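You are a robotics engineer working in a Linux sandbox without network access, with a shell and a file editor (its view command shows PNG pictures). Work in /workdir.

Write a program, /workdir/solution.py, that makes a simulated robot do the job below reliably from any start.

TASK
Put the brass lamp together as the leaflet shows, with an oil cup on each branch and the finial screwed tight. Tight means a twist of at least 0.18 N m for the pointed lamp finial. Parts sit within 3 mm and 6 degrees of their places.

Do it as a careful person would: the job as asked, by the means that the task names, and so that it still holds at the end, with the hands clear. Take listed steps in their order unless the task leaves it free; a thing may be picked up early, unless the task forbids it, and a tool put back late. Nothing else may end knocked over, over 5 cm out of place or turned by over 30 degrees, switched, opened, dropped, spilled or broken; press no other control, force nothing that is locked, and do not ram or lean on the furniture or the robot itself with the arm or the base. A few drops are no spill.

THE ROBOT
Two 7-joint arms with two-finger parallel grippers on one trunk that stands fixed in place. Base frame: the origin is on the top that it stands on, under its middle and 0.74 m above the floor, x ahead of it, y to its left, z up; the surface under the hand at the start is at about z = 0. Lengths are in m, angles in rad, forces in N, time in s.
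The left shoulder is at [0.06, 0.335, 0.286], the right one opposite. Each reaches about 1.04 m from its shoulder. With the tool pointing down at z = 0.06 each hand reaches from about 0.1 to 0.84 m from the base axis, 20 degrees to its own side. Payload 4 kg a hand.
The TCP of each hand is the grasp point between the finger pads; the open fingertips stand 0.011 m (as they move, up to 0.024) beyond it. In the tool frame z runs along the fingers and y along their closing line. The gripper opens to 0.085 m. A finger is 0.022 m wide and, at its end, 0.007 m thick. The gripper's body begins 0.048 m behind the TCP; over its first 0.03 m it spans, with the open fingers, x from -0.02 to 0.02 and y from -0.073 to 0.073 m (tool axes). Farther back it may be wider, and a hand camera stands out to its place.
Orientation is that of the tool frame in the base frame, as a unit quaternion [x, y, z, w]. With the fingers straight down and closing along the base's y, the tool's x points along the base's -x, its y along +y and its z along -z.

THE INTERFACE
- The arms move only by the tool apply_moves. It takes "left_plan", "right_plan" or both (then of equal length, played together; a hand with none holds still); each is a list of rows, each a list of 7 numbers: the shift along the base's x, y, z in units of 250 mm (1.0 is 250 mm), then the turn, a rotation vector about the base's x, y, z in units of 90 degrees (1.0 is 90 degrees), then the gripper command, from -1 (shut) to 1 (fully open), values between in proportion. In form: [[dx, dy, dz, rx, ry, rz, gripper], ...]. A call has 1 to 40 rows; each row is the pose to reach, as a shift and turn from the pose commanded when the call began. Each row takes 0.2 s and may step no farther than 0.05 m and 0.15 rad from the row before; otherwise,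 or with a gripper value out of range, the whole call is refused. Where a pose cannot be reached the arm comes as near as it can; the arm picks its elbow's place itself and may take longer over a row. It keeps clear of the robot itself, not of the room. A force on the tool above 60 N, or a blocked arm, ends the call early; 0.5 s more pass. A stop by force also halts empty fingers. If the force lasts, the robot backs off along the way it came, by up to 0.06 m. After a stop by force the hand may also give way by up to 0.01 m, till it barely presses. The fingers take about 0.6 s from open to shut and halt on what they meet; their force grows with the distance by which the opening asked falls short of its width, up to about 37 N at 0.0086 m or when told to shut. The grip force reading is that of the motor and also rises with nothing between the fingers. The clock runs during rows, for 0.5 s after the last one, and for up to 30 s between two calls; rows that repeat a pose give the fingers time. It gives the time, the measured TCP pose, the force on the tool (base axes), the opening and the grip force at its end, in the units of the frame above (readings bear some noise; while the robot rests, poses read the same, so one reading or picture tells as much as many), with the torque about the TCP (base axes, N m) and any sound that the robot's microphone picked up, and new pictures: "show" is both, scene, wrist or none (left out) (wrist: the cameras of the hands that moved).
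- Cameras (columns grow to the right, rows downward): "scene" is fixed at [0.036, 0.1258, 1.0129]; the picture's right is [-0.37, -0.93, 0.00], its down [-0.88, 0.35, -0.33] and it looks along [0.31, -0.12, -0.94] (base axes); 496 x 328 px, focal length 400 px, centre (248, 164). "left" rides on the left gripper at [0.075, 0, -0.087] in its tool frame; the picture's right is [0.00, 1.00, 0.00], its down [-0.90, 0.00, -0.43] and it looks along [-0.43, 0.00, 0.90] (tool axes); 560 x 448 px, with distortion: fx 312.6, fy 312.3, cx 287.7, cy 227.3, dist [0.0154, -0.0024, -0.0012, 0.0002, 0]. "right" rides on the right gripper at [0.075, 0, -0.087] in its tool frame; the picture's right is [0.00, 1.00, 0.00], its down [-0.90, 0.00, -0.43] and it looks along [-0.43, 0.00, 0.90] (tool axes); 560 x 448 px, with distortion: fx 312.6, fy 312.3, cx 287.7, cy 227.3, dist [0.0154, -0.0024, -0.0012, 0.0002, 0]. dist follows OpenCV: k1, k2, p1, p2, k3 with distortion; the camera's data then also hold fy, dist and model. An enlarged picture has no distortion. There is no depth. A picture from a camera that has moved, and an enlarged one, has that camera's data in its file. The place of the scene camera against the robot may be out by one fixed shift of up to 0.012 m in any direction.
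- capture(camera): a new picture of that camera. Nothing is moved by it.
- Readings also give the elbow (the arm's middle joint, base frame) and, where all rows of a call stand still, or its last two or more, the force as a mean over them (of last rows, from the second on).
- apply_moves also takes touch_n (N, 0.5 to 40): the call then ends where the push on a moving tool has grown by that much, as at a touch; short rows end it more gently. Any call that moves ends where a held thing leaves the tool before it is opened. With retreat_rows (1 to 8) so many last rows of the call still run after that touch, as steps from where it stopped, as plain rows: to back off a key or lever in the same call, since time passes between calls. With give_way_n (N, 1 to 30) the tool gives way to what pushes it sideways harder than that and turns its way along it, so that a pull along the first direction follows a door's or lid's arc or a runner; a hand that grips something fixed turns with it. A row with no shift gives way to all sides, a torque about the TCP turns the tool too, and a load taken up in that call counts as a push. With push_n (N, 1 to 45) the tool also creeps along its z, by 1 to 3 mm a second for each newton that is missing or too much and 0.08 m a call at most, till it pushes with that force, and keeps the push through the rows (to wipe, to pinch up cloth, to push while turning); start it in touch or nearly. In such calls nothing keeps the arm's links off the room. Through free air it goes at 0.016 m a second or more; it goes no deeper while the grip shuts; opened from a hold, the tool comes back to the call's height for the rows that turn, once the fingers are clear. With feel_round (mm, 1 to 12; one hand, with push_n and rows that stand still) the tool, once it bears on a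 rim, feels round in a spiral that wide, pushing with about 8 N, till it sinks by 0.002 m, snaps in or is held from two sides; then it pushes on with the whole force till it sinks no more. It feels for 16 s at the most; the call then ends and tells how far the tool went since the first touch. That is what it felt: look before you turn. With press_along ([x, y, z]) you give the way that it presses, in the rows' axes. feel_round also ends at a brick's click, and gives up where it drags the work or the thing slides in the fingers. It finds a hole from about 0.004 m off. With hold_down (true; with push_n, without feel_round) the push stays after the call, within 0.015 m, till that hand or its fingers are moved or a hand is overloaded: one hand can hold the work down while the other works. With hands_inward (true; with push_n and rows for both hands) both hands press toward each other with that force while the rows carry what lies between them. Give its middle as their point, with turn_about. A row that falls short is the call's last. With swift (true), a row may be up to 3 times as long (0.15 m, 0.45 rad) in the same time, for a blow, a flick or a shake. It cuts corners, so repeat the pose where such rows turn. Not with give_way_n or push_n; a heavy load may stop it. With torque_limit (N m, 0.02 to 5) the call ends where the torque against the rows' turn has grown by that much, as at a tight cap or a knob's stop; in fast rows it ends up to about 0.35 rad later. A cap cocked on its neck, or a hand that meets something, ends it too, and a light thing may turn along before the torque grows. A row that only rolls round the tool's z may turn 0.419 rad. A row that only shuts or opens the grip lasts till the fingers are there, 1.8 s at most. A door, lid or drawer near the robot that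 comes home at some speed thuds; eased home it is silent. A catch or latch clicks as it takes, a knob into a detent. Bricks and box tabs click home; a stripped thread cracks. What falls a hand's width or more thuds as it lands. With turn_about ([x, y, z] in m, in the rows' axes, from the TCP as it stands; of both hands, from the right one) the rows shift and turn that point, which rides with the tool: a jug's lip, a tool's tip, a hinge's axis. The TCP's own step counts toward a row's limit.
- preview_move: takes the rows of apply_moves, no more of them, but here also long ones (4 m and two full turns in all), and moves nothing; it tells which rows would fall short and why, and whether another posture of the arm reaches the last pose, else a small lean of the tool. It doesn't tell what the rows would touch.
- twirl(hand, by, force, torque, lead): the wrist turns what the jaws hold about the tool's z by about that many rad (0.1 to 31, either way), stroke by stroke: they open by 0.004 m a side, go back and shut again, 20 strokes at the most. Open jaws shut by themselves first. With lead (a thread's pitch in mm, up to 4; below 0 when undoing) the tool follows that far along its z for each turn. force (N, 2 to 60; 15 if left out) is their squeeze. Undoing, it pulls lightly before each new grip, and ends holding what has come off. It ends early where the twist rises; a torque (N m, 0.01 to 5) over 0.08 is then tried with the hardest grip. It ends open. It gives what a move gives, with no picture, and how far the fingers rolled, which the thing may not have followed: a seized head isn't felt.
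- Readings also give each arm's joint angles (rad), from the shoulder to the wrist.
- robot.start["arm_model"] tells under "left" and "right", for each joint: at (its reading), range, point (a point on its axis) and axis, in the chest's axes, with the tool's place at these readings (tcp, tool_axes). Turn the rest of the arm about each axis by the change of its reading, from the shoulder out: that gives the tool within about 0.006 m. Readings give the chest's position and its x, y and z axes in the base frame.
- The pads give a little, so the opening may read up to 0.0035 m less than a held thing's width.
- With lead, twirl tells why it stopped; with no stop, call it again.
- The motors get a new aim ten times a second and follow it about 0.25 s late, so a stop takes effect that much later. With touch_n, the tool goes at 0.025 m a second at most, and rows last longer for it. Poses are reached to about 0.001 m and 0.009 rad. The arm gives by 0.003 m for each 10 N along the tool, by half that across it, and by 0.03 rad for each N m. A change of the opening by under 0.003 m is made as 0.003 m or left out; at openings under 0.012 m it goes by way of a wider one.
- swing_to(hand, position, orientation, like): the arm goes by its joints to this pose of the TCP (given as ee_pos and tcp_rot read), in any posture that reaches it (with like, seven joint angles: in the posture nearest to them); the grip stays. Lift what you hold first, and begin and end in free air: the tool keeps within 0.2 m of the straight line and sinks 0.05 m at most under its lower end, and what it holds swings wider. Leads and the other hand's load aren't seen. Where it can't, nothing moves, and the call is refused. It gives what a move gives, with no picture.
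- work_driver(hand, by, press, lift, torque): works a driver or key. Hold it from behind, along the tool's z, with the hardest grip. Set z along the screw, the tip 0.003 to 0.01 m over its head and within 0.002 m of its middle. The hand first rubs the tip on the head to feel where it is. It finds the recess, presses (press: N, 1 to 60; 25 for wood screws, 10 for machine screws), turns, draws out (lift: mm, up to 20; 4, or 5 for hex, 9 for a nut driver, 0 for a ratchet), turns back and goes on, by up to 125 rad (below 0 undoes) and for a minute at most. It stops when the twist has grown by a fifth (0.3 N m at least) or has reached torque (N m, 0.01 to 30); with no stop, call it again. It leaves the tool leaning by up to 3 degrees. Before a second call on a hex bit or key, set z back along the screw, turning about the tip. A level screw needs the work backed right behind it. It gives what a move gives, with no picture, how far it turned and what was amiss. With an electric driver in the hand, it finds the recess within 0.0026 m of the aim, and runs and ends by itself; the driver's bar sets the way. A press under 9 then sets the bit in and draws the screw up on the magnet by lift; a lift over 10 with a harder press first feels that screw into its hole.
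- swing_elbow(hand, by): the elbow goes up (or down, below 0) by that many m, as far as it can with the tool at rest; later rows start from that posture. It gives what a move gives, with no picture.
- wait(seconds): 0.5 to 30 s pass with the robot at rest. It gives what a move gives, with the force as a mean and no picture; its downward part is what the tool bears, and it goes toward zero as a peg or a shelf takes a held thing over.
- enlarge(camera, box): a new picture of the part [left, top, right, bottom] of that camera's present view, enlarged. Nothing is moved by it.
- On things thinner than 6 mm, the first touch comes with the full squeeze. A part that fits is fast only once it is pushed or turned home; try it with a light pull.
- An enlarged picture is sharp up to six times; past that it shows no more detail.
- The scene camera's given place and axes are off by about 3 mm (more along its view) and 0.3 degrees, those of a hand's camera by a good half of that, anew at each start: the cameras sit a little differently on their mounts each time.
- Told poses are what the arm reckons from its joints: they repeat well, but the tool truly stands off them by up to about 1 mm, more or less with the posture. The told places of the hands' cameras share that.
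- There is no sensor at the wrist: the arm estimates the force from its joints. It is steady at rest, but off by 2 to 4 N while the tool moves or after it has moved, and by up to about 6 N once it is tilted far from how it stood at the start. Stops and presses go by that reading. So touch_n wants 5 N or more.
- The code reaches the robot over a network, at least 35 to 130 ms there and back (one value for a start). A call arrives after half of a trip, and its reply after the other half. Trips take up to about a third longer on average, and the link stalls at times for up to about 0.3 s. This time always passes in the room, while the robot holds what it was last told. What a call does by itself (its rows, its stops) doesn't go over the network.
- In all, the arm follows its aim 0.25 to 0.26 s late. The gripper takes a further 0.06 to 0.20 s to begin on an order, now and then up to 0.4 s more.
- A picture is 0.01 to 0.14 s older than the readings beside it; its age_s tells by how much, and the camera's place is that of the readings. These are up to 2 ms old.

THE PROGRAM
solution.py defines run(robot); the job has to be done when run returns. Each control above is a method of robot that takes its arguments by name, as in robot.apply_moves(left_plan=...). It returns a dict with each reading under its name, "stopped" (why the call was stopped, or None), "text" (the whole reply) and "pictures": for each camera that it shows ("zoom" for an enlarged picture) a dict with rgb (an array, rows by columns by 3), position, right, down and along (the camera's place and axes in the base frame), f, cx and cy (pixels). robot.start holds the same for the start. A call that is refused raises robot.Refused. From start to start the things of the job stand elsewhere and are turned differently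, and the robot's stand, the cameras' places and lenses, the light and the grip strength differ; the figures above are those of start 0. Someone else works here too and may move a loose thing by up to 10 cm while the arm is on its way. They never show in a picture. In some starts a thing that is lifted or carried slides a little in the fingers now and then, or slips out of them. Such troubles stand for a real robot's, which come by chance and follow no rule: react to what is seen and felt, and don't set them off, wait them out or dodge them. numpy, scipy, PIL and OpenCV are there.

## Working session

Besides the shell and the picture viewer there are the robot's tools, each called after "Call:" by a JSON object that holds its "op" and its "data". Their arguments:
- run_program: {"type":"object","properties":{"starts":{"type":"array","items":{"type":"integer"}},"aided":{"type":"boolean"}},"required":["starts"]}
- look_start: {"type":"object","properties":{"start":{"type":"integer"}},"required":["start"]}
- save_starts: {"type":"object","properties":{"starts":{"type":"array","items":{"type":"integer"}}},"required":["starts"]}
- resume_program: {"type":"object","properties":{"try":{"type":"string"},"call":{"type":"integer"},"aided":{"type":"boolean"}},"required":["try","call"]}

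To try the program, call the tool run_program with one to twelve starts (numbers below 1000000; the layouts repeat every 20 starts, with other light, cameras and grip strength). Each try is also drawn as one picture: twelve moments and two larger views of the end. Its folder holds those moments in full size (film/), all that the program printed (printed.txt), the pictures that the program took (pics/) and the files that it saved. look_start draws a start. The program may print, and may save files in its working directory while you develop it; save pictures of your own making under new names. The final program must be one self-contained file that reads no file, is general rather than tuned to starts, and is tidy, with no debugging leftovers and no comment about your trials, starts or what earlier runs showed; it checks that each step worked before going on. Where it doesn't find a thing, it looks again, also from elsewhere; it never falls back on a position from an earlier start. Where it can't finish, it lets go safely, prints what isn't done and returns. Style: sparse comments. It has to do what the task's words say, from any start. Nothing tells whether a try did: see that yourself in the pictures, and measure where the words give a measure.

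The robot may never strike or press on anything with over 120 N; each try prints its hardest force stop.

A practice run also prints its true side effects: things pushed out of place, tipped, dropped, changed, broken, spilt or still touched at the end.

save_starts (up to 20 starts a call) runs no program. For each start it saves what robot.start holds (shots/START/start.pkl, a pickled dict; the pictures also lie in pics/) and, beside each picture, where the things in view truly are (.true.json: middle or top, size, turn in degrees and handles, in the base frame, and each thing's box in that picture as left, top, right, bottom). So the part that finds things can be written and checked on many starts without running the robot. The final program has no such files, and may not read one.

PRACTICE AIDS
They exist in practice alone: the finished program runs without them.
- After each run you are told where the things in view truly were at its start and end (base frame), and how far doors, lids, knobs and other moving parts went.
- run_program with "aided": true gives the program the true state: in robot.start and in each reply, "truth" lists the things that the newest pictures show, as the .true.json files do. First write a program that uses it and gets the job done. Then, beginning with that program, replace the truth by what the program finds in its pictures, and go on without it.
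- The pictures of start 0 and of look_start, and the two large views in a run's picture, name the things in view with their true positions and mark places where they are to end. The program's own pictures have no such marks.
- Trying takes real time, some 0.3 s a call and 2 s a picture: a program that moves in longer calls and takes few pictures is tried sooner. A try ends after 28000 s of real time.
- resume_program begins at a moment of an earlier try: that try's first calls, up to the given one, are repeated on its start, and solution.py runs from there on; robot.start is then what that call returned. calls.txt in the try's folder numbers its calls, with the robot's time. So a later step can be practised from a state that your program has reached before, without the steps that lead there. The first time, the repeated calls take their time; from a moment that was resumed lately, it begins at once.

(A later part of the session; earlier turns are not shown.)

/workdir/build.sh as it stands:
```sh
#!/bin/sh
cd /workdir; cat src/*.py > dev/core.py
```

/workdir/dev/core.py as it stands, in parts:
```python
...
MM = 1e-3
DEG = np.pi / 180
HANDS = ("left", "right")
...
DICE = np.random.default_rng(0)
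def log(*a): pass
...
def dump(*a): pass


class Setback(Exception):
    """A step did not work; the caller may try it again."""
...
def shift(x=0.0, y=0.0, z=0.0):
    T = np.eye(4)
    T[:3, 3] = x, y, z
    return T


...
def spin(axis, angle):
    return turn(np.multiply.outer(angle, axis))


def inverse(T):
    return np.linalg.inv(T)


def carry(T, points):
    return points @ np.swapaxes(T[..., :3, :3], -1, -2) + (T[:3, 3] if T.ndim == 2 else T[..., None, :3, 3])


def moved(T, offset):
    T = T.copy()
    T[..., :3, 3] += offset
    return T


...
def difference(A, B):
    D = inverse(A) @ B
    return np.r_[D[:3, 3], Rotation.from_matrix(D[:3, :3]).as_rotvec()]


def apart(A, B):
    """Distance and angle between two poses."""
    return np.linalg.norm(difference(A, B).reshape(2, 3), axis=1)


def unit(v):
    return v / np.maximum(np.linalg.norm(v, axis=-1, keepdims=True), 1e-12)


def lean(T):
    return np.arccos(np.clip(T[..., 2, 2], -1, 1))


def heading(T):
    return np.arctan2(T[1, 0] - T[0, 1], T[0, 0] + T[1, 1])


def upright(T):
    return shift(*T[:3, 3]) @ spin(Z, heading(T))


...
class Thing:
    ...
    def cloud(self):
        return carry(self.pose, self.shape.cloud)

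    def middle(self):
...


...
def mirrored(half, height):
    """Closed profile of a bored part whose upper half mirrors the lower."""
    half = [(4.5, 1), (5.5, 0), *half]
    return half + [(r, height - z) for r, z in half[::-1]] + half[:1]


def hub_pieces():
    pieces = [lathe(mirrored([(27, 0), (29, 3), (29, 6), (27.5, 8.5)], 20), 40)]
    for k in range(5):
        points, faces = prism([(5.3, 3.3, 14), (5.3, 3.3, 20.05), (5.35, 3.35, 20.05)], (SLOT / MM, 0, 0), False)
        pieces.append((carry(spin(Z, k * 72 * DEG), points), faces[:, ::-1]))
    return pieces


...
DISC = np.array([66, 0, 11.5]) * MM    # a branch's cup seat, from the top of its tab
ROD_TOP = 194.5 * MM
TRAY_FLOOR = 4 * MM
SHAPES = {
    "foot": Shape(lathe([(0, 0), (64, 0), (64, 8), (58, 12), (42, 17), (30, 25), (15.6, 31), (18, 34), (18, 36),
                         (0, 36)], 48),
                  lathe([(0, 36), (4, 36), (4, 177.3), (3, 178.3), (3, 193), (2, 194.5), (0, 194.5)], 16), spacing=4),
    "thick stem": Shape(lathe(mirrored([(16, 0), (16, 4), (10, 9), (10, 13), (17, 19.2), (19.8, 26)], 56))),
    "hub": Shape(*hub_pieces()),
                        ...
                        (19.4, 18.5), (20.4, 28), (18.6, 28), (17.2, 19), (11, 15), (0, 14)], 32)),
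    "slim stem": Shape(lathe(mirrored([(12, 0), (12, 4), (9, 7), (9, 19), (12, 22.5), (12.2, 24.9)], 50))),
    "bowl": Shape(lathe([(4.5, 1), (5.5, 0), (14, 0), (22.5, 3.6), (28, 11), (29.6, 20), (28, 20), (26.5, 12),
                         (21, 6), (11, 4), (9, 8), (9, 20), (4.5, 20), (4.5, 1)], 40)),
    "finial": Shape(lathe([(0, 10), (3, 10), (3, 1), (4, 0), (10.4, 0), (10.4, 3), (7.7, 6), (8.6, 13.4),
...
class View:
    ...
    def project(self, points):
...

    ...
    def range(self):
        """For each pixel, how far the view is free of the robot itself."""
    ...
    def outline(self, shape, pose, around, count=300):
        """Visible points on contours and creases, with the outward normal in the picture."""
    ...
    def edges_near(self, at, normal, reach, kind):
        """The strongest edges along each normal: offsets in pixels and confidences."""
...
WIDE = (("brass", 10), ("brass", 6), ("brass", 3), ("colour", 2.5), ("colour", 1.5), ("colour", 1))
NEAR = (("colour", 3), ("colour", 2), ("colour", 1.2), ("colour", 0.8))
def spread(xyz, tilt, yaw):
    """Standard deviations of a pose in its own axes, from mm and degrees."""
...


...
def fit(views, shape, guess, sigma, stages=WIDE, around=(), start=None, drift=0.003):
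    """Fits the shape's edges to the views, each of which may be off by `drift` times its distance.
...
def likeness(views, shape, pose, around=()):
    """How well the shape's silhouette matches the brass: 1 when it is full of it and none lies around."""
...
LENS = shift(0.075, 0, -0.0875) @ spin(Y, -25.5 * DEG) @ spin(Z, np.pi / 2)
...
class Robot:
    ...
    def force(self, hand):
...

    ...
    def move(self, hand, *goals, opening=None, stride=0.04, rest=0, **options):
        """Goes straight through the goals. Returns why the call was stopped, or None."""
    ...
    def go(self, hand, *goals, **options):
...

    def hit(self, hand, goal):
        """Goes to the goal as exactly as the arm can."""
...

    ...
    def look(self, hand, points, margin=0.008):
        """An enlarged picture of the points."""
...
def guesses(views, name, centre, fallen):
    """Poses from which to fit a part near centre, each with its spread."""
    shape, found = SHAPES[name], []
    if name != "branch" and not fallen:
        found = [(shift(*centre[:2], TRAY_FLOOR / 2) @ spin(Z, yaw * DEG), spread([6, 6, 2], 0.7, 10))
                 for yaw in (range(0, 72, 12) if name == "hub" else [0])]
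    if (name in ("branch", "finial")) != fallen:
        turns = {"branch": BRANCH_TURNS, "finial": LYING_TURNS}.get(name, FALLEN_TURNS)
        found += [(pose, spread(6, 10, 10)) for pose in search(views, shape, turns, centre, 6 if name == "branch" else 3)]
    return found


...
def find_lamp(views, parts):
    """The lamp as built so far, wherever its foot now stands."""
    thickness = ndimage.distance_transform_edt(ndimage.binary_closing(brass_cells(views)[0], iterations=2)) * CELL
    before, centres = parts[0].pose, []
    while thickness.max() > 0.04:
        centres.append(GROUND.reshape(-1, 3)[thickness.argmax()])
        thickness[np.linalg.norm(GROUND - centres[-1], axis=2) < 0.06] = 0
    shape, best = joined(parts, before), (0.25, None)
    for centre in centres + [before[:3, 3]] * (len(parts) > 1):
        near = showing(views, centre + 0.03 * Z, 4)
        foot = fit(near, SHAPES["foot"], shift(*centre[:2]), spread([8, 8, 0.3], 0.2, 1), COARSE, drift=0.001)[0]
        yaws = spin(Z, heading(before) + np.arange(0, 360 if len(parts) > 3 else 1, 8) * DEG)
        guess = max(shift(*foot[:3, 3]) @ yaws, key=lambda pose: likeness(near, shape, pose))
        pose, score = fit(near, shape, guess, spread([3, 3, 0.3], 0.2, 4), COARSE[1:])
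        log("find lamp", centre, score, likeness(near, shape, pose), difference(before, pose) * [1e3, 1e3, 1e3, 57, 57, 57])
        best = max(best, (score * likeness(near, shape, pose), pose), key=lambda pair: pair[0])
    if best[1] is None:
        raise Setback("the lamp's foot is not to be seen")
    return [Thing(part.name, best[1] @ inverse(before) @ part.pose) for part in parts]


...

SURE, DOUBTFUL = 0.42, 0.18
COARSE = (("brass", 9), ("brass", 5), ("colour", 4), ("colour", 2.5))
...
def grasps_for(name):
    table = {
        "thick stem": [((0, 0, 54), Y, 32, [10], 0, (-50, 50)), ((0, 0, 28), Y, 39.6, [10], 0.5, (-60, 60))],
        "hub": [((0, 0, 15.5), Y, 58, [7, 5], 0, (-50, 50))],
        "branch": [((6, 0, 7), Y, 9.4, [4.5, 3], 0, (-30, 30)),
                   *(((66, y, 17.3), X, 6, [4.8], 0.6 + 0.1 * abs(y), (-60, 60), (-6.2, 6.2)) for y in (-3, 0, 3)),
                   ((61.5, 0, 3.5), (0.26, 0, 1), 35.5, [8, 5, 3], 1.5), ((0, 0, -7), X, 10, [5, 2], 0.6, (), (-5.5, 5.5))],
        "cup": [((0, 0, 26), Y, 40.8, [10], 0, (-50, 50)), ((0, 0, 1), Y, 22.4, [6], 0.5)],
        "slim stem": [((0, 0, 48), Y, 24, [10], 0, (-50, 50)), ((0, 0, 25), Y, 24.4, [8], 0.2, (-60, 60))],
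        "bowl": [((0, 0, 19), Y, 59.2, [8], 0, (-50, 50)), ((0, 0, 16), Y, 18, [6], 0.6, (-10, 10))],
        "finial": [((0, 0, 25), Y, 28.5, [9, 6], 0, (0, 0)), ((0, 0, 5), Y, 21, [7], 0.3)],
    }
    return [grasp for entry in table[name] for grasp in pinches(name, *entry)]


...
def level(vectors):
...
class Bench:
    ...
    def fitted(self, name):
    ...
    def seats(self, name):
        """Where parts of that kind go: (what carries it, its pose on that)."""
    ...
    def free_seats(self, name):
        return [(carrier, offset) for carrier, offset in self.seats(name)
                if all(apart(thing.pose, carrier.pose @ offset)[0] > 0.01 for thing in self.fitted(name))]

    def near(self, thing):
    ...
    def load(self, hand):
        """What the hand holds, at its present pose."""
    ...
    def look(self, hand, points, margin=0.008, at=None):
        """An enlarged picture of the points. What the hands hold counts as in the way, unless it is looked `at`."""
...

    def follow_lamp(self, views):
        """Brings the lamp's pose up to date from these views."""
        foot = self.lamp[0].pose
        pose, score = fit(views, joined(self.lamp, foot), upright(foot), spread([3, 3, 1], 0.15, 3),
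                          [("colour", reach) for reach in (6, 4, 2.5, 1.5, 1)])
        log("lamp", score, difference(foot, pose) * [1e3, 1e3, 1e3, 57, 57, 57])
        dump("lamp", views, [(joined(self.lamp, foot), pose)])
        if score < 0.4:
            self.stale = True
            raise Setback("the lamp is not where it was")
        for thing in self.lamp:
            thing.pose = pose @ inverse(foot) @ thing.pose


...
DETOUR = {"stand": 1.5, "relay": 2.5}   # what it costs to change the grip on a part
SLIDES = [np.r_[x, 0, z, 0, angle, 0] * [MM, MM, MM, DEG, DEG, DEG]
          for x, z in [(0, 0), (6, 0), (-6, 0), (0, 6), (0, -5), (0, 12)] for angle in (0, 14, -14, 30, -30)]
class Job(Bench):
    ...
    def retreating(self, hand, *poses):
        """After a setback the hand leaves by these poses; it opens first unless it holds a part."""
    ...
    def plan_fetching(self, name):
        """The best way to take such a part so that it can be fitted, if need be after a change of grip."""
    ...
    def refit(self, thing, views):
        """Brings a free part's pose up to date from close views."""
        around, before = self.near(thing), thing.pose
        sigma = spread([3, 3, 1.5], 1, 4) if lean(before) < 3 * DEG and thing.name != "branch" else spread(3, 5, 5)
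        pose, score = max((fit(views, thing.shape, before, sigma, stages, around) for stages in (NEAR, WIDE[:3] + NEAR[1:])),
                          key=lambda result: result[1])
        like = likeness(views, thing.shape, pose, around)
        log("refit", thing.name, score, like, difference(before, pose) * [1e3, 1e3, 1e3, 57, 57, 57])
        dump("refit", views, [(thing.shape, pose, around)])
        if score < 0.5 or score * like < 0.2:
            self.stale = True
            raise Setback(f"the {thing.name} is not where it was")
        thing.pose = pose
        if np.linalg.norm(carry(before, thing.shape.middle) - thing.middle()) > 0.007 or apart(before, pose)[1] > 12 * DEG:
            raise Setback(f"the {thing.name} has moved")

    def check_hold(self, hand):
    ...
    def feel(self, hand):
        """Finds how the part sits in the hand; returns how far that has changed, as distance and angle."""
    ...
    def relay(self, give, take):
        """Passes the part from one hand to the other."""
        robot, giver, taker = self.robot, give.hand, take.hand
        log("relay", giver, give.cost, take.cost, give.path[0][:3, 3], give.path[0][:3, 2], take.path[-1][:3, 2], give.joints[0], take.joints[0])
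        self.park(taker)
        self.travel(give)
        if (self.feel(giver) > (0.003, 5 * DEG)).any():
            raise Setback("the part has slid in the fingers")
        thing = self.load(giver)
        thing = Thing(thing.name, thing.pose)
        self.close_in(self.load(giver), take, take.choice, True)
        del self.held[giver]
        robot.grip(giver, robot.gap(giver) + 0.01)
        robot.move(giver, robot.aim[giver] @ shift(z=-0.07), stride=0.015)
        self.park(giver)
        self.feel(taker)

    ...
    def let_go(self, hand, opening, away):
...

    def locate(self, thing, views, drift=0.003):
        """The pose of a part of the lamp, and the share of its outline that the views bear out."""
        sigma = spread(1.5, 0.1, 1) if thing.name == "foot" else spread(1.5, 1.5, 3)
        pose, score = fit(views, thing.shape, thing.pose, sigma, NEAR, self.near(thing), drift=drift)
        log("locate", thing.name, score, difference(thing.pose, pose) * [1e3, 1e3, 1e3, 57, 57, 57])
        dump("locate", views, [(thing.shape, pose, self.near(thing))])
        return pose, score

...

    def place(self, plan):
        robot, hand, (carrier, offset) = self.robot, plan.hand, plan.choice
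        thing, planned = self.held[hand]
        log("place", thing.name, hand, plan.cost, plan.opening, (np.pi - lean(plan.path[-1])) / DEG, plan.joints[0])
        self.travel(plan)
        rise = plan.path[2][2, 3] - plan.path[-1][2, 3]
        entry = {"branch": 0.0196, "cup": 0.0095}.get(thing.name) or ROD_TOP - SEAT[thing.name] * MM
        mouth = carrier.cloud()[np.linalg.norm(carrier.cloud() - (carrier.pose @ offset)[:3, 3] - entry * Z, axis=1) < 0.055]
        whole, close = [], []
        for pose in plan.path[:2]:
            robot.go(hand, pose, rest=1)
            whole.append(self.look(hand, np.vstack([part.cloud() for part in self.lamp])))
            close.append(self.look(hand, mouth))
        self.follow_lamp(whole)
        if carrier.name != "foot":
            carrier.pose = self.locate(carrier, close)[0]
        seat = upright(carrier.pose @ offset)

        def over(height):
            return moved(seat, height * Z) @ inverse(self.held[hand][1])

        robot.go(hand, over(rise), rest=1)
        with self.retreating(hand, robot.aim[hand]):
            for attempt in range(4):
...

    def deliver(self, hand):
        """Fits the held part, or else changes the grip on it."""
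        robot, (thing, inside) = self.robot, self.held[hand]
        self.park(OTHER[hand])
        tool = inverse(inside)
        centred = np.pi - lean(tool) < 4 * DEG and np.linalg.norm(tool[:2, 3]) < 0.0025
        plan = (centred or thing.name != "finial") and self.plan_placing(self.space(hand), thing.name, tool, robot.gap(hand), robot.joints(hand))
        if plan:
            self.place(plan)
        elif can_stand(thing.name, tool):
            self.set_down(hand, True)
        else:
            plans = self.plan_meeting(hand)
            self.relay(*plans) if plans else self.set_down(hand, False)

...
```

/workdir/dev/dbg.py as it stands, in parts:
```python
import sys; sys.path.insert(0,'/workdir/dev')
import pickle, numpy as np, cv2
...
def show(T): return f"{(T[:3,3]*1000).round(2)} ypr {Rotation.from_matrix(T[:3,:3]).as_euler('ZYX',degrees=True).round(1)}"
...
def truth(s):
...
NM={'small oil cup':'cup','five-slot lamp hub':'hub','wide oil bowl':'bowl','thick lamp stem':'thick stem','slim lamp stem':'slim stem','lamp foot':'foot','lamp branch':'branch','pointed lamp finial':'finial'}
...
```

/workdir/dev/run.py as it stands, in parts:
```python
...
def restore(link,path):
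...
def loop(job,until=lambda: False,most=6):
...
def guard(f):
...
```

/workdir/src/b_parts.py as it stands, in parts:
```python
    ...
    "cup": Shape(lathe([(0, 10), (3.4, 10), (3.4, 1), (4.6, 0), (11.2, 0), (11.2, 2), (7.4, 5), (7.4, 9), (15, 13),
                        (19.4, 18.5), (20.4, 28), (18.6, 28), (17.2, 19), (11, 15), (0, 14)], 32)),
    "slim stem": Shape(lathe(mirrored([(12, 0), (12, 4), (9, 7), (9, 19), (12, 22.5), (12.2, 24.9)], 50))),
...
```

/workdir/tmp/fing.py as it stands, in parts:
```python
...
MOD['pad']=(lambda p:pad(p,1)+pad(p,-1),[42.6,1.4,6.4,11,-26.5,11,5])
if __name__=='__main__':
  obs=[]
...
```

View /workdir/tmp/a.png

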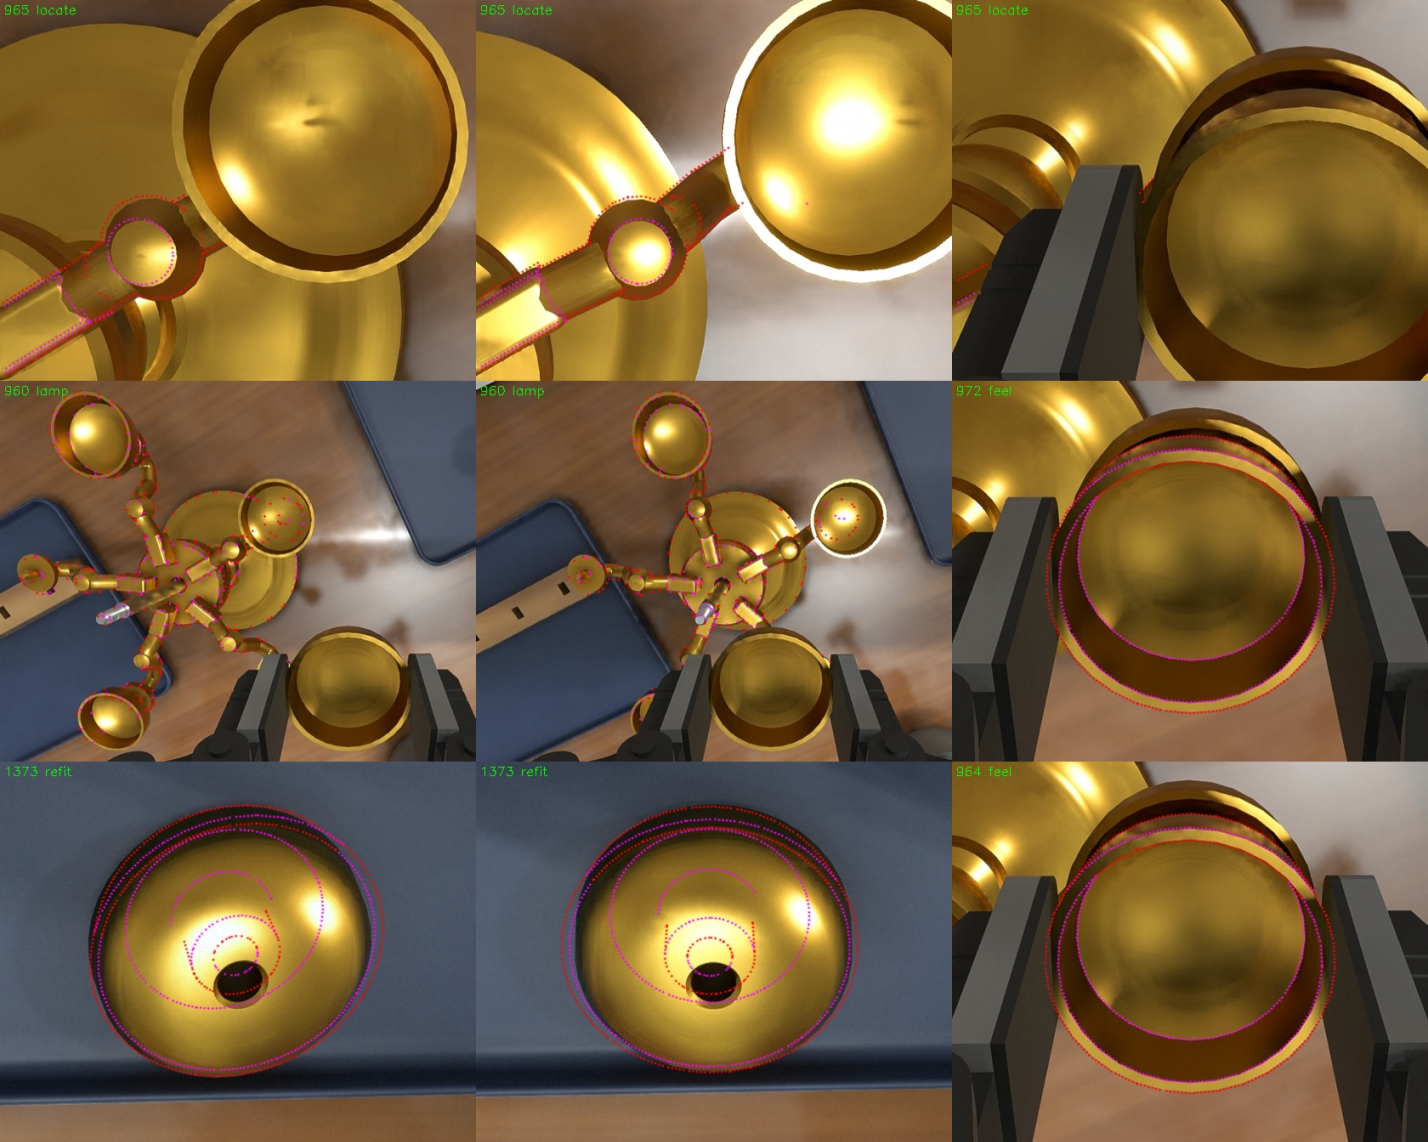

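```bash
cd /workdir
python3 - <<'EOF'
import sys,glob; sys.path.insert(0,'dev')
from dbg import *
for f in sorted(glob.glob('runs/013_start0/state_*.pkl'),key=lambda f:int(f.split('_')[-1][:-4])):
    n,j=pickle.load(open(f,'rb'))
    if not j.held: print(n,[h for h in HANDS if h not in j.parked],show(j.lamp[0].pose),j.lamp[-1].name,show(j.lamp[-1].pose))
for h in HANDS: print(h,difference(LENS,j.robot.mount[h])*1000)
EOF
grep calib runs/010_start0/log.txt
```

```text
289 ['left'] [293.53  86.4   -0.16] ypr [ 0.9 -0.1  0.1] branch [312.19  81.62 112.91] ypr [-14.6   1.3   0.4]
337 ['right'] [292.25  84.51  -0.29] ypr [ 1.1 -0.  -0.2] branch [280.24  99.49 112.72] ypr [129.4   1.8   0.1]
399 ['left'] [294.14  86.69   0.51] ypr [ 0.6 -0.1  0.2] branch [304.39 102.78 112.58] ypr [57.6  0.6 -0.6]
469 ['right'] [292.43  84.47   0.74] ypr [0.9 0.  0.1] branch [302.76 100.89 112.74] ypr [57.9  0.8 -0.6]
585 ['left'] [293.78  85.25  -0.21] ypr [ 0.8 -0.1  0.1] branch [304.03 101.61 111.82] ypr [57.7  0.7 -0.7]
627 ['left'] [294.69  84.75   0.38] ypr [ 0.6 -0.2  0. ] branch [295.73  65.34 113.03] ypr [-86.9   1.5  -0. ]
697 ['left'] [294.62  85.25   0.31] ypr [ 0.4 -0.2 -0. ] branch [276.12  78.56 113.25] ypr [-159.     1.7    0.3]
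740 ['left'] [293.23  86.22  -0.26] ypr [0.6 0.1 0.1] cup [376.42  64.13 124.53] ypr [14.   1.8  1.2]
856 ['left'] [293.15  85.21  -0.11] ypr [ 0.8 -0.  -0. ] cup [376.17  63.6  124.87] ypr [14.2  1.7  1. ]
899 ['right'] [292.13  84.29  -0.58] ypr [ 0.6  0.  -0.1] cup [238.64 150.92 124.19] ypr [23.8 -0.3 -1.6]
1037 ['right'] [291.65  84.7   -1.8 ] ypr [ 2.   0.1 -0.2] cup [337.64 157.74 124.62] ypr [149.4  -0.3   2. ]
1078 ['right'] [291.79  84.85  -1.48] ypr [ 1.7 -0.  -0.1] cup [298.95  -0.44 124.69] ypr [19.2 -0.3  1.8]
1120 ['right'] [290.81  85.    -2.76] ypr [ 1.7  0.  -0. ] cup [213.35  53.03 124.07] ypr [ 7.3 -1.7  0.3]
1205 ['right'] [291.51  85.    -2.07] ypr [1.9 0.1 0. ] slim stem [291.85  84.36 112.77] ypr [31.8  0.  -0.1]
1296 ['left'] [294.39  86.57  -0.38] ypr [-142.5    0.     0.1] slim stem [293.77  87.   114.47] ypr [-112.5   -0.    -0.1]
1366 ['left'] [294.44  86.6   -0.38] ypr [-142.7   -0.1    0.1] slim stem [293.91  87.28 114.46] ypr [-112.7   -0.2   -0.1]
left [ 0.107  0.702 -2.06   0.06   0.726  2.537]
right [ 0.277 -0.589  2.889  0.214  0.267  2.251]
[4 2s 2r] calibrate left 0.8105 [ 0.11  0.7  -2.06  0.06  0.73  2.54]
[6 2s 3r] calibrate right 0.8405 [ 0.28 -0.59  2.89  0.21  0.27  2.25]
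```

```bash
cd /workdir && cat > dev/rings.py <<'EOF'
import sys,glob; sys.path.insert(0,'/workdir/dev')
from dbg import *
def rings(files,names,s=0):
    R=collections.defaultdict(list); D=collections.defaultdict(list)
    for f in files:
        s=int(f.split('start')[1].split('/')[0])
        views,clumps,zooms=pickle.load(open(f,'rb'))
        for t in truth(s):
            n=NM.get(t['name'])
            if n not in names or t['tilt']>1: continue
            k=np.argmin([np.linalg.norm(c.mean(0)[:2]-t['centre'][:2]) for c in clumps])
            if np.linalg.norm(clumps[k].mean(0)[:2]-t['centre'][:2])>0.005 or len(zooms[k])<2: continue
            sh=SHAPES[n]; z0=0.004 if t['centre'][2]-sh.middle[2]>0.002 else 0
            g=shift(*t['centre'][:2],z0)
            p,sc=fit(zooms[k],sh,g,spread([3,3,0.01],0.01,30),WIDE[2:]+NEAR[2:])
            p2,sc2=fit(zooms[k],sh,p,spread([3,3,5],0.01,30),NEAR+NEAR)
            D[n].append(round((p2[2,3]-z0)*1e3,1))
            for v in zooms[k]:
                pv,_=fit([v],sh,p,spread([1,1,0.01],0.01,0.01),NEAR[2:],drift=0)
                l,nn,c=v.outline(sh,pv,(),600)
                if len(l)<10: continue
                at,d=v.project(carry(pv,l)); off,sure=v.edges_near(at,nn,0.0009*v.f/d.mean(),'colour')
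                rad=unit(v.project(carry(pv,l*[1.01,1.01,1]))[0]-at); cs=(rad*nn).sum(1)
                for li,o,su,cc,dd in zip(l,off[:,0],sure[:,0],cs,d):
                    if su>0.3 and abs(cc)>0.7: R[n,round(np.hypot(*li[:2])*1e3*2)/2,round(li[2]*1e3)].append((o*dd/v.f*1e3/cc,np.hypot(*li[:2])*1e3))
    for n in D: print(n,'dz',D[n])
    for k in sorted(R):
        a=np.array(R[k])
        if len(a)>40: print(k,len(a),'r',a[:,1].mean().round(2),'off',np.median(a[:,0]).round(2),'iqr',np.subtract(*np.percentile(a[:,0],[75,25])).round(2))
if __name__=='__main__': rings(sys.argv[2:],sys.argv[1].split(','))
EOF
python3 dev/rings.py "cup,bowl,slim stem,thick stem,hub" runs/010_start0/survey176.pkl runs/013_start0/survey585.pkl; python3 -c "
import json
print({t['name']:t['size'] for t in json.load(open('shots/2/pics/000_scene.true.json'))['things']})"
```

```text
thick stem dz [np.float64(0.4)]
hub dz [np.float64(0.5)]
slim stem dz [np.float64(1.7), np.float64(1.5)]
bowl dz [np.float64(-0.8), np.float64(-0.8)]
cup dz [np.float64(4.9), np.float64(4.9), np.float64(5.1), np.float64(5.4), np.float64(5.3), np.float64(5.1), np.float64(5.0), np.float64(5.3), np.float64(4.6), np.float64(5.1)]
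('bowl', 4.5, 20) 220 r 4.49 off -0.02 iqr 0.03
('bowl', 9.0, 20) 401 r 8.98 off 0.08 iqr 0.09
('bowl', 11.0, 4) 343 r 10.98 off -0.1 iqr 0.15
('bowl', 21.0, 6) 553 r 20.96 off 1.98 iqr 0.96
('bowl', 28.0, 11) 281 r 27.94 off -1.44 iqr 0.93
('bowl', 28.0, 20) 1352 r 27.94 off -0.08 iqr 1.65
('bowl', 29.5, 20) 1429 r 29.54 off -1.66 iqr 1.7
('cup', 11.0, 0) 176 r 11.17 off -0.27 iqr 0.77
('cup', 11.0, 2) 94 r 11.16 off 0.56 iqr 0.12
('cup', 17.0, 19) 4829 r 17.14 off 0.28 iqr 0.81
('cup', 18.5, 28) 7171 r 18.54 off 0.34 iqr 0.43
('cup', 19.5, 18) 1843 r 19.34 off -0.64 iqr 1.43
('cup', 19.5, 19) 130 r 19.37 off -0.56 iqr 1.2
('cup', 20.5, 28) 7904 r 20.33 off -1.47 iqr 1.77
('hub', 4.5, 19) 66 r 4.49 off 0.86 iqr 0.71
('hub', 5.5, 20) 79 r 5.49 off 0.01 iqr 0.06
('hub', 13.5, 20) 58 r 13.58 off 0.11 iqr 0.04
('hub', 24.0, 20) 60 r 24.15 off -0.02 iqr 0.04
('hub', 27.0, 20) 389 r 26.95 off 0.1 iqr 0.09
('hub', 29.0, 3) 172 r 28.94 off 0.02 iqr 0.14
('hub', 29.0, 14) 180 r 28.94 off -0.5 iqr 2.43
('hub', 29.0, 17) 401 r 28.94 off -1.09 iqr 1.75
('slim stem', 4.5, 49) 343 r 4.49 off 0.15 iqr 0.23
('slim stem', 5.5, 50) 413 r 5.49 off -0.84 iqr 0.38
('slim stem', 9.0, 7) 152 r 8.98 off -0.02 iqr 0.04
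('slim stem', 9.0, 31) 158 r 8.98 off -0.03 iqr 0.04
('slim stem', 12.0, 0) 362 r 11.97 off -0.95 iqr 0.85
('slim stem', 12.0, 4) 409 r 11.97 off 0.02 iqr 0.16
('slim stem', 12.0, 22) 220 r 11.97 off 0.12 iqr 0.31
('slim stem', 12.0, 25) 221 r 12.17 off -0.34 iqr 1.71
('slim stem', 12.0, 27) 77 r 11.97 off 0.37 iqr 1.4
('slim stem', 12.0, 28) 375 r 11.97 off 0.49 iqr 1.43
('slim stem', 12.0, 46) 367 r 11.97 off -0.47 iqr 0.88
('slim stem', 12.0, 50) 915 r 11.97 off 0.08 iqr 0.06
('thick stem', 4.5, 55) 105 r 4.49 off 0.28 iqr 0.17
('thick stem', 5.5, 56) 128 r 5.49 off -0.67 iqr 0.16
('thick stem', 16.0, 0) 51 r 15.96 off -0.85 iqr 0.22
('thick stem', 16.0, 4) 47 r 15.96 off 0.05 iqr 0.06
('thick stem', 16.0, 52) 148 r 15.96 off -0.21 iqr 0.72
('thick stem', 16.0, 56) 369 r 15.96 off 0.07 iqr 0.06
('thick stem', 19.5, 26) 101 r 19.73 off 0.0 iqr 0.13
('thick stem', 19.5, 30) 107 r 19.73 off -0.14 iqr 0.73
('thick stem', 20.0, 26) 65 r 19.77 off -0.04 iqr 0.11
('thick stem', 20.0, 30) 81 r 19.77 off -0.2 iqr 0.81
{'lamp foot': [0.128, 0.128, 0.194], 'thick lamp stem': [0.04, 0.04, 0.056], 'five-slot lamp hub': [0.058, 0.058, 0.02], 'slim lamp stem': [0.023, 0.023, 0.05], 'wide oil bowl': [0.059, 0.059, 0.02], 'lamp branch': [0.083, 0.024, 0.042], 'small oil cup': [0.041, 0.041, 0.028], 'pointed lamp finial': [0.029, 0.029, 0.054]}
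```

```bash
cd /workdir && python3 - <<'EOF'
p='dev/rings.py'; s=open(p).read()
s=s.replace("                for li,o,su,cc,dd in zip(l,off[:,0],sure[:,0],cs,d):","""                j=np.argmin(np.abs(off)+99*(sure<0.3),1); off=off[np.arange(len(j)),j]; sure=sure[np.arange(len(j)),j]*(np.abs(off)*d/v.f<0.0008)
                for li,o,su,cc,dd in zip(l,off,sure,cs,d):""").replace("round((p2[2,3]-z0)*1e3,1)","float(round((p2[2,3]-z0)*1e3,1))")
open(p,'w').write(s)
p='src/b_parts.py'; s=open(p).read()
s=s.replace("(19.4, 18.5), (20.4, 28), (18.6, 28), (17.2, 19)","(19.4, 18.5), (20.5, 28), (18.9, 28), (17.5, 19)")
open(p,'w').write(s)
EOF
./build.sh; python3 dev/rings.py "cup,bowl,slim stem" runs/010_start0/survey176.pkl runs/013_start0/survey585.pkl
```

```text
slim stem dz [1.7, 1.5]
bowl dz [-0.8, -0.8]
cup dz [1.1, 1.0, 1.1, 1.4, 1.4, 1.2, 1.0, 1.2, 0.5, 1.2]
('bowl', 4.5, 20) 220 r 4.49 off -0.02 iqr 0.03
('bowl', 9.0, 20) 390 r 8.98 off 0.08 iqr 0.08
('bowl', 11.0, 4) 342 r 10.98 off -0.09 iqr 0.15
('bowl', 21.0, 6) 90 r 20.96 off -0.36 iqr 0.26
('bowl', 28.0, 11) 90 r 27.94 off -0.19 iqr 0.42
('bowl', 28.0, 20) 1352 r 27.94 off -0.1 iqr 0.05
('bowl', 29.5, 20) 1429 r 29.54 off -0.01 iqr 0.04
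('cup', 11.0, 0) 171 r 11.16 off 0.18 iqr 0.33
('cup', 11.0, 2) 93 r 11.17 off 0.32 iqr 0.6
('cup', 17.5, 19) 4822 r 17.44 off 0.01 iqr 0.05
('cup', 19.0, 28) 7105 r 18.84 off 0.03 iqr 0.05
('cup', 19.5, 18) 1300 r 19.34 off 0.22 iqr 0.35
('cup', 19.5, 19) 107 r 19.37 off 0.16 iqr 0.46
('cup', 20.5, 28) 7810 r 20.43 off 0.08 iqr 0.05
('slim stem', 4.5, 49) 343 r 4.49 off 0.15 iqr 0.23
('slim stem', 5.5, 50) 212 r 5.49 off -0.68 iqr 0.08
('slim stem', 9.0, 7) 152 r 8.98 off -0.02 iqr 0.04
('slim stem', 9.0, 31) 158 r 8.98 off -0.02 iqr 0.03
('slim stem', 12.0, 0) 352 r 11.97 off -0.02 iqr 0.15
('slim stem', 12.0, 4) 408 r 11.97 off 0.05 iqr 0.11
('slim stem', 12.0, 22) 218 r 11.97 off 0.13 iqr 0.27
('slim stem', 12.0, 25) 219 r 12.17 off 0.26 iqr 0.12
('slim stem', 12.0, 27) 63 r 11.97 off 0.37 iqr 0.38
('slim stem', 12.0, 28) 325 r 11.97 off 0.47 iqr 0.45
('slim stem', 12.0, 46) 336 r 11.97 off -0.02 iqr 0.2
('slim stem', 12.0, 50) 915 r 11.97 off 0.08 iqr 0.06
```

```bash
cd /workdir && python3 - <<'EOF'
p='src/b_parts.py'; s=open(p).read()
s=s.replace("(19.4, 18.5), (20.5, 28), (18.9, 28), (17.5, 19)","(19.5, 18.5), (20.58, 28), (18.93, 28), (17.5, 19)")
s=s.replace("    half = [(4.5, 1), (5.5, 0), *half]\n","")
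s=s.replace("mirrored([(27, 0),","mirrored([(4.5, 1), (5.5, 0), (27.1, 0),")
s=s.replace("mirrored([(16, 0), (16, 4),","mirrored([(4.8, 0), (16.05, 0), (16.05, 4),")
s=s.replace("mirrored([(12, 0), (12, 4), (9, 7), (9, 19), (12, 22.5), (12.2, 24.9)], 50)","mirrored([(4.8, 0), (12.07, 0), (12.07, 4), (9, 7), (9, 19), (12.2, 22.5), (12.4, 24.9)], 50)")
s=s.replace("(29.6, 20), (28, 20), (26.5, 12),\n                         (21, 6)","(29.6, 20), (27.9, 20), (26.5, 12),\n                         (20.7, 6)")
s=s.replace("ROD_TOP =","SAG = shift(8 * MM) @ spin(Y, 1.5 * DEG) @ shift(-8 * MM)   # a branch droops in its slot\nROD_TOP =")
open(p,'w').write(s)

p='src/f_plan.py'; s=open(p).read()
a=s.index('        "branch": [((6'); b=s.index('        "cup": [((0, 0, 26)')
s=s[:a]+'''        "branch": [((6, 0, 7), Y, 9.4, [4.5, 3], 0, (-30, 30)), ((0, 0, -9.5), X, 10, [5, 2], 0.3, (), (-5.5, 5.5)),
                   *(((66, y, 17.3), X, 6, [4.8], 1 + 0.1 * abs(y), (), (-6.2, 6.2)) for y in (-3, 0, 3)),
                   ((61.5, 0, 3.5), (0.26, 0, 1), 35.5, [8, 5], 2)],
'''+s[b:]
s=s.replace('''"bowl": [((0, 0, 19), Y, 59.2, [8], 0, (-50, 50)), ((0, 0, 16), Y, 18, [6], 0.6, (-10, 10))],''','''"bowl": [((0, 0, 19), Y, 59.2, [8], 0, (-50, 50)), ((0, 0, 16), Y, 18, [6], 0.6, (-10, 10)),
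                 ((0, 0, 14), Y, 58.5, [4.3], 0.8)],''')
s=s.replace('''((0, 0, 26), Y, 40.8, [10], 0, (-50, 50)), ((0, 0, 1), Y, 22.4, [6], 0.5)],''','''((0, 0, 26), Y, 41, [10], 0, (-50, 50)), ((0, 0, 1), Y, 22.4, [6], 0.5), ((0, 0, 22), Y, 40.8, [4.3], 0.8)],''')
s=s.replace('''[((0, 0, 15.5), Y, 58, [7, 5], 0, (-50, 50))]''','''[((0, 0, 15.5), Y, 58, [7, 5], 0, (-50, 50)), ((0, 0, 10), Y, 58, [7], 0.5)]''')
open(p,'w').write(s)

p='src/e_scene.py'; s=open(p).read()
s=s.replace('''    if (name in ("branch", "finial")) != fallen:
''','''    if name in ("cup", "bowl") and fallen:
        found = [(shift(*centre[:2], TRAY_FLOOR / 2 + 2 * shape.middle[2]) @ spin(X, np.pi), spread([6, 6, 2], 2, 10))]
    if (name in ("branch", "finial")) != fallen:
''')
s=s.replace('''        guess = max(shift(*foot[:3, 3]) @ yaws, key=lambda pose: likeness(near, shape, pose))
''','''        poses = shift(*foot[:3, 3]) @ yaws
        guess = poses[np.argmax([likeness(near, shape, pose) + 0.03 * (k == 0) for k, pose in enumerate(poses)])]
''')
s=s.replace("SURE, DOUBTFUL = 0.42, 0.18","SURE, DOUBTFUL = 0.5, 0.22")
open(p,'w').write(s)

p='src/g_bench.py'; s=open(p).read()
s=s.replace('''                if all(apart(thing.pose, carrier.pose @ offset)[0] > 0.01 for thing in self.fitted(name))]
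''','''                if all(apart(thing.pose, carrier.pose @ offset)[0] > 0.015
                       for thing in self.lamp + self.loose if thing.name == name)]

    def seat_of(self, thing):
        return min((carrier.pose @ offset for carrier, offset in self.seats(thing.name)), key=lambda seat: apart(seat, thing.pose)[0])
''')
open(p,'w').write(s)

p='src/h_job.py'; s=open(p).read()
a=s.index("    def locate("); b=s.index("    def place(")
s=s[:a]+'''    def locate(self, thing, views, sigma, drift=0.003):
        """The pose of a part of the lamp, and the share of its outline that the views bear out."""
        pose, score = fit(views, thing.shape, thing.pose, sigma, NEAR, self.near(thing), drift=drift)
        log("locate", thing.name, score, difference(thing.pose, pose) * [1e3, 1e3, 1e3, 57, 57, 57])
        dump("locate", views, [(thing.shape, pose, self.near(thing))])
        return pose, score

    def lower(self, hand, depth, force):
        """Goes straight down by that much or till it bears; after each touch it goes on from where it was guided to."""
        robot = self.robot
        bottom = robot.aim[hand][2, 3] - depth
        for _ in range(4):
            before = robot.aim[hand]
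            stopped = robot.move(hand, moved(before, (bottom - before[2, 3]) * Z), touch_n=force, rest=1)
            self.check_hold(hand)
            log("down", (robot.tool(hand)[2, 3] - bottom) * 1e3, (robot.tool(hand) - before)[:3, 3] * 1e3, robot.force(hand))
            if not stopped or robot.tool(hand)[2, 3] - bottom < 0.003 or apart(before, robot.tool(hand))[0] < 0.5 * MM:
                break

'''+s[b:]
a=s.index("        if carrier.name != \"foot\":\n            carrier.pose"); b=s.index("    def deliver(")
s=s[:a]+'''        seat = upright(self.locate(carrier, close, PLAY[carrier.name])[0] @ offset)

        def over(height):
            return moved(seat, height * Z) @ inverse(self.held[hand][1])

        robot.go(hand, over(rise), rest=1)
        with self.retreating(hand, robot.aim[hand]):
            for attempt in range(4):
                self.feel(hand)
                if (apart(planned, self.held[hand][1]) > (0.004, 6 * DEG)).any():
                    raise Setback(f"the {thing.name} has slid in the fingers")
                robot.go(hand, over(entry + 0.008), rest=1)
                self.feel(hand)
                seat = upright(self.locate(carrier, close + [self.look(hand, mouth)], PLAY[carrier.name],
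                                           np.array([0.004, 0.004, 0]))[0] @ offset)
                seat = moved(seat, level(DICE.normal(size=3)) * 0.6 * MM * max(attempt - 1, 0))
                robot.hit(hand, over(entry + 0.004))
                self.lower(hand, entry + 0.004 + (0 if thing.name == "cup" else 1.5 * MM), 8 + 2 * attempt)
                self.feel(hand)
                left = self.load(hand).pose[2, 3] - seat[2, 3]
                log("held at", difference(seat, thing.pose) * [1e3, 1e3, 1e3, 57, 57, 57])
                if thing.name == "finial":
                    return
                if left < (0.002 if thing.name == "branch" else 0.004):
                    break
                robot.move(hand, moved(robot.aim[hand], (entry + 0.008 - left) * Z), stride=0.01, rest=1)
            else:
                raise Setback(f"the {thing.name} does not go on")
        self.admit(thing)
        self.let_go(hand, plan.opening, plan.path[2])
        self.verify(hand, thing)

    def admit(self, thing):
        """Counts the part to the lamp, on the nearest seat and with its own play there."""
        seat = self.seat_of(thing)
        play = inverse(seat) @ thing.pose
        thing.pose = seat @ shift(*play[:2, 3] * (thing.name == "cup")) @ spin(Z, heading(play))
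        thing.pose = thing.pose @ SAG if thing.name == "branch" else thing.pose
        self.lamp += [thing] * (thing not in self.lamp)

    def verify(self, hand, thing):
        """Looks from the hand's present height whether the part sits in its place; if not, it counts as loose."""
        robot, whole, close = self.robot, [], []
        tool = robot.aim[hand]
        for side in (0.035, -0.035):
            robot.go(hand, moved(tool, side * level(tool[:3, 1])), rest=1)
            whole.append(self.look(hand, np.vstack([part.cloud() for part in self.lamp])))
            close.append(self.look(hand, thing.cloud()))
        self.lamp.remove(thing)
        self.follow_lamp(whole, [thing])
        thing.pose, score = self.locate(thing, close, spread(2, 2, 3))
        off = inverse(self.seat_of(thing)) @ thing.pose
        log("placed", thing.name, score, off[:3, 3] * 1e3, lean(off) / DEG)
        if score < 0.45 or np.linalg.norm(off[:3, 3]) > (0.003 if thing.name == "branch" else 0.005) or lean(off) > 6 * DEG:
            self.loose.append(thing)
            self.stale = score < 0.45
            raise Setback(f"the {thing.name} does not sit in its place")
        self.admit(thing)

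'''+s[b:]
s=s.replace('''SLIDES = [''','''PLAY = {"foot": spread([1.5, 1.5, 0.7], 0.1, 1), "hub": spread([1.2, 1.2, 0.7], 0.5, 3), "branch": spread([1, 1, 0.7], 0.8, 2.5)}
SLIDES = [''')
s=s.replace("thing.middle()) > 0.007 or","thing.middle()) > 0.009 or")
s=s.replace("        thing = self.load(giver)\n        thing = Thing(thing.name, thing.pose)\n","")
open(p,'w').write(s)
p='src/g_bench.py'; s=open(p).read()
s=s.replace("def follow_lamp(self, views):","def follow_lamp(self, views, around=()):").replace("(6, 4, 2.5, 1.5, 1)])","(6, 4, 2.5, 1.5, 1)], around)")
open(p,'w').write(s)
EOF
./build.sh; python3 dev/rings.py "cup,bowl,slim stem,thick stem" runs/010_start0/survey176.pkl runs/013_start0/survey585.pkl | grep dz
cat > solution.py <<'EOF'
import sys; sys.path.insert(0,'/workdir/dev')
from run import *
def run(link):
    job=restore(link,'/workdir/runs/013_start0/state_1296.pkl')
    lamp=job.lamp; job.lamp=lamp[:1]; lamp[0].pose[2,3]=0
    for t in lamp[1:]: job.admit(t)
    guard(lambda: loop(job,lambda: 'left' in job.held and job.load('left').name=='finial' and job.load('left').pose[2,3]>0.17 or 'right' in job.held and job.load('right').name=='finial' and job.load('right').pose[2,3]>0.17,3))
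EOF
python3 - <<'EOF'
import sys; sys.path.insert(0,'/workdir/dev')
from dbg import *
import core,time
core.log=lambda *a: print(*a)
n,j=pickle.load(open('/workdir/runs/013_start0/state_1296.pkl','rb'))
for t in j.trays+j.lamp+j.loose: t.shape=SHAPES[t.name]
print([(t.name,show(t.pose)) for t in j.loose])
t=time.time(); print(j.plan_fetching('bowl')[1][:2],time.time()-t)
t=time.time(); print(j.plan_fetching('finial')[1][:2],time.time()-t)
EOF
```

```text
thick stem dz [-0.4]
slim stem dz [-0.4, -0.8]
bowl dz [-0.2, -0.1]
cup dz [0.1, 0.0, 0.2, 0.4, 0.4, 0.2, 0.0, 0.2, -0.4, 0.3]
[('bowl', '[ 239.51 -249.88   25.62] ypr [150.2  -1.4 179.7]'), ('finial', '[ 432.33 -239.03   14.99] ypr [65.4 78.8 -9.9]')]
option relay left 3.9281689929994483
(np.float64(1.4281689929994485), 'left') 1.9497876167297363
option stand left 3.8271830024970286
option stand right 3.5425543415892875
(np.float64(2.0425543415892875), 'right') 1.7047555446624756
```

```bash
cd /workdir; ls; wc -l src/*.py dev/*.py; cat solution.py
```

```text
build.sh
dev
pics
runs
shots
solution.py
src
src_old1
start0
tmp
   208 src/a_geom.py
    63 src/b_parts.py
   235 src/c_vision.py
   269 src/d_arm.py
   167 src/e_scene.py
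   185 src/f_plan.py
   167 src/g_bench.py
   397 src/h_job.py
    75 dev/bundle.py
  1691 dev/core.py
    41 dev/dbg.py
    84 dev/lib0.py
    31 dev/rings.py
    62 dev/run.py
  3675 total
import sys; sys.path.insert(0,'/workdir/dev')
from run import *
def run(link):
    job=restore(link,'/workdir/runs/013_start0/state_1296.pkl')
    lamp=job.lamp; job.lamp=lamp[:1]; lamp[0].pose[2,3]=0
    for t in lamp[1:]: job.admit(t)
    guard(lambda: loop(job,lambda: 'left' in job.held and job.load('left').name=='finial' and job.load('left').pose[2,3]>0.17 or 'right' in job.held and job.load('right').name=='finial' and job.load('right').pose[2,3]>0.17,3))
```

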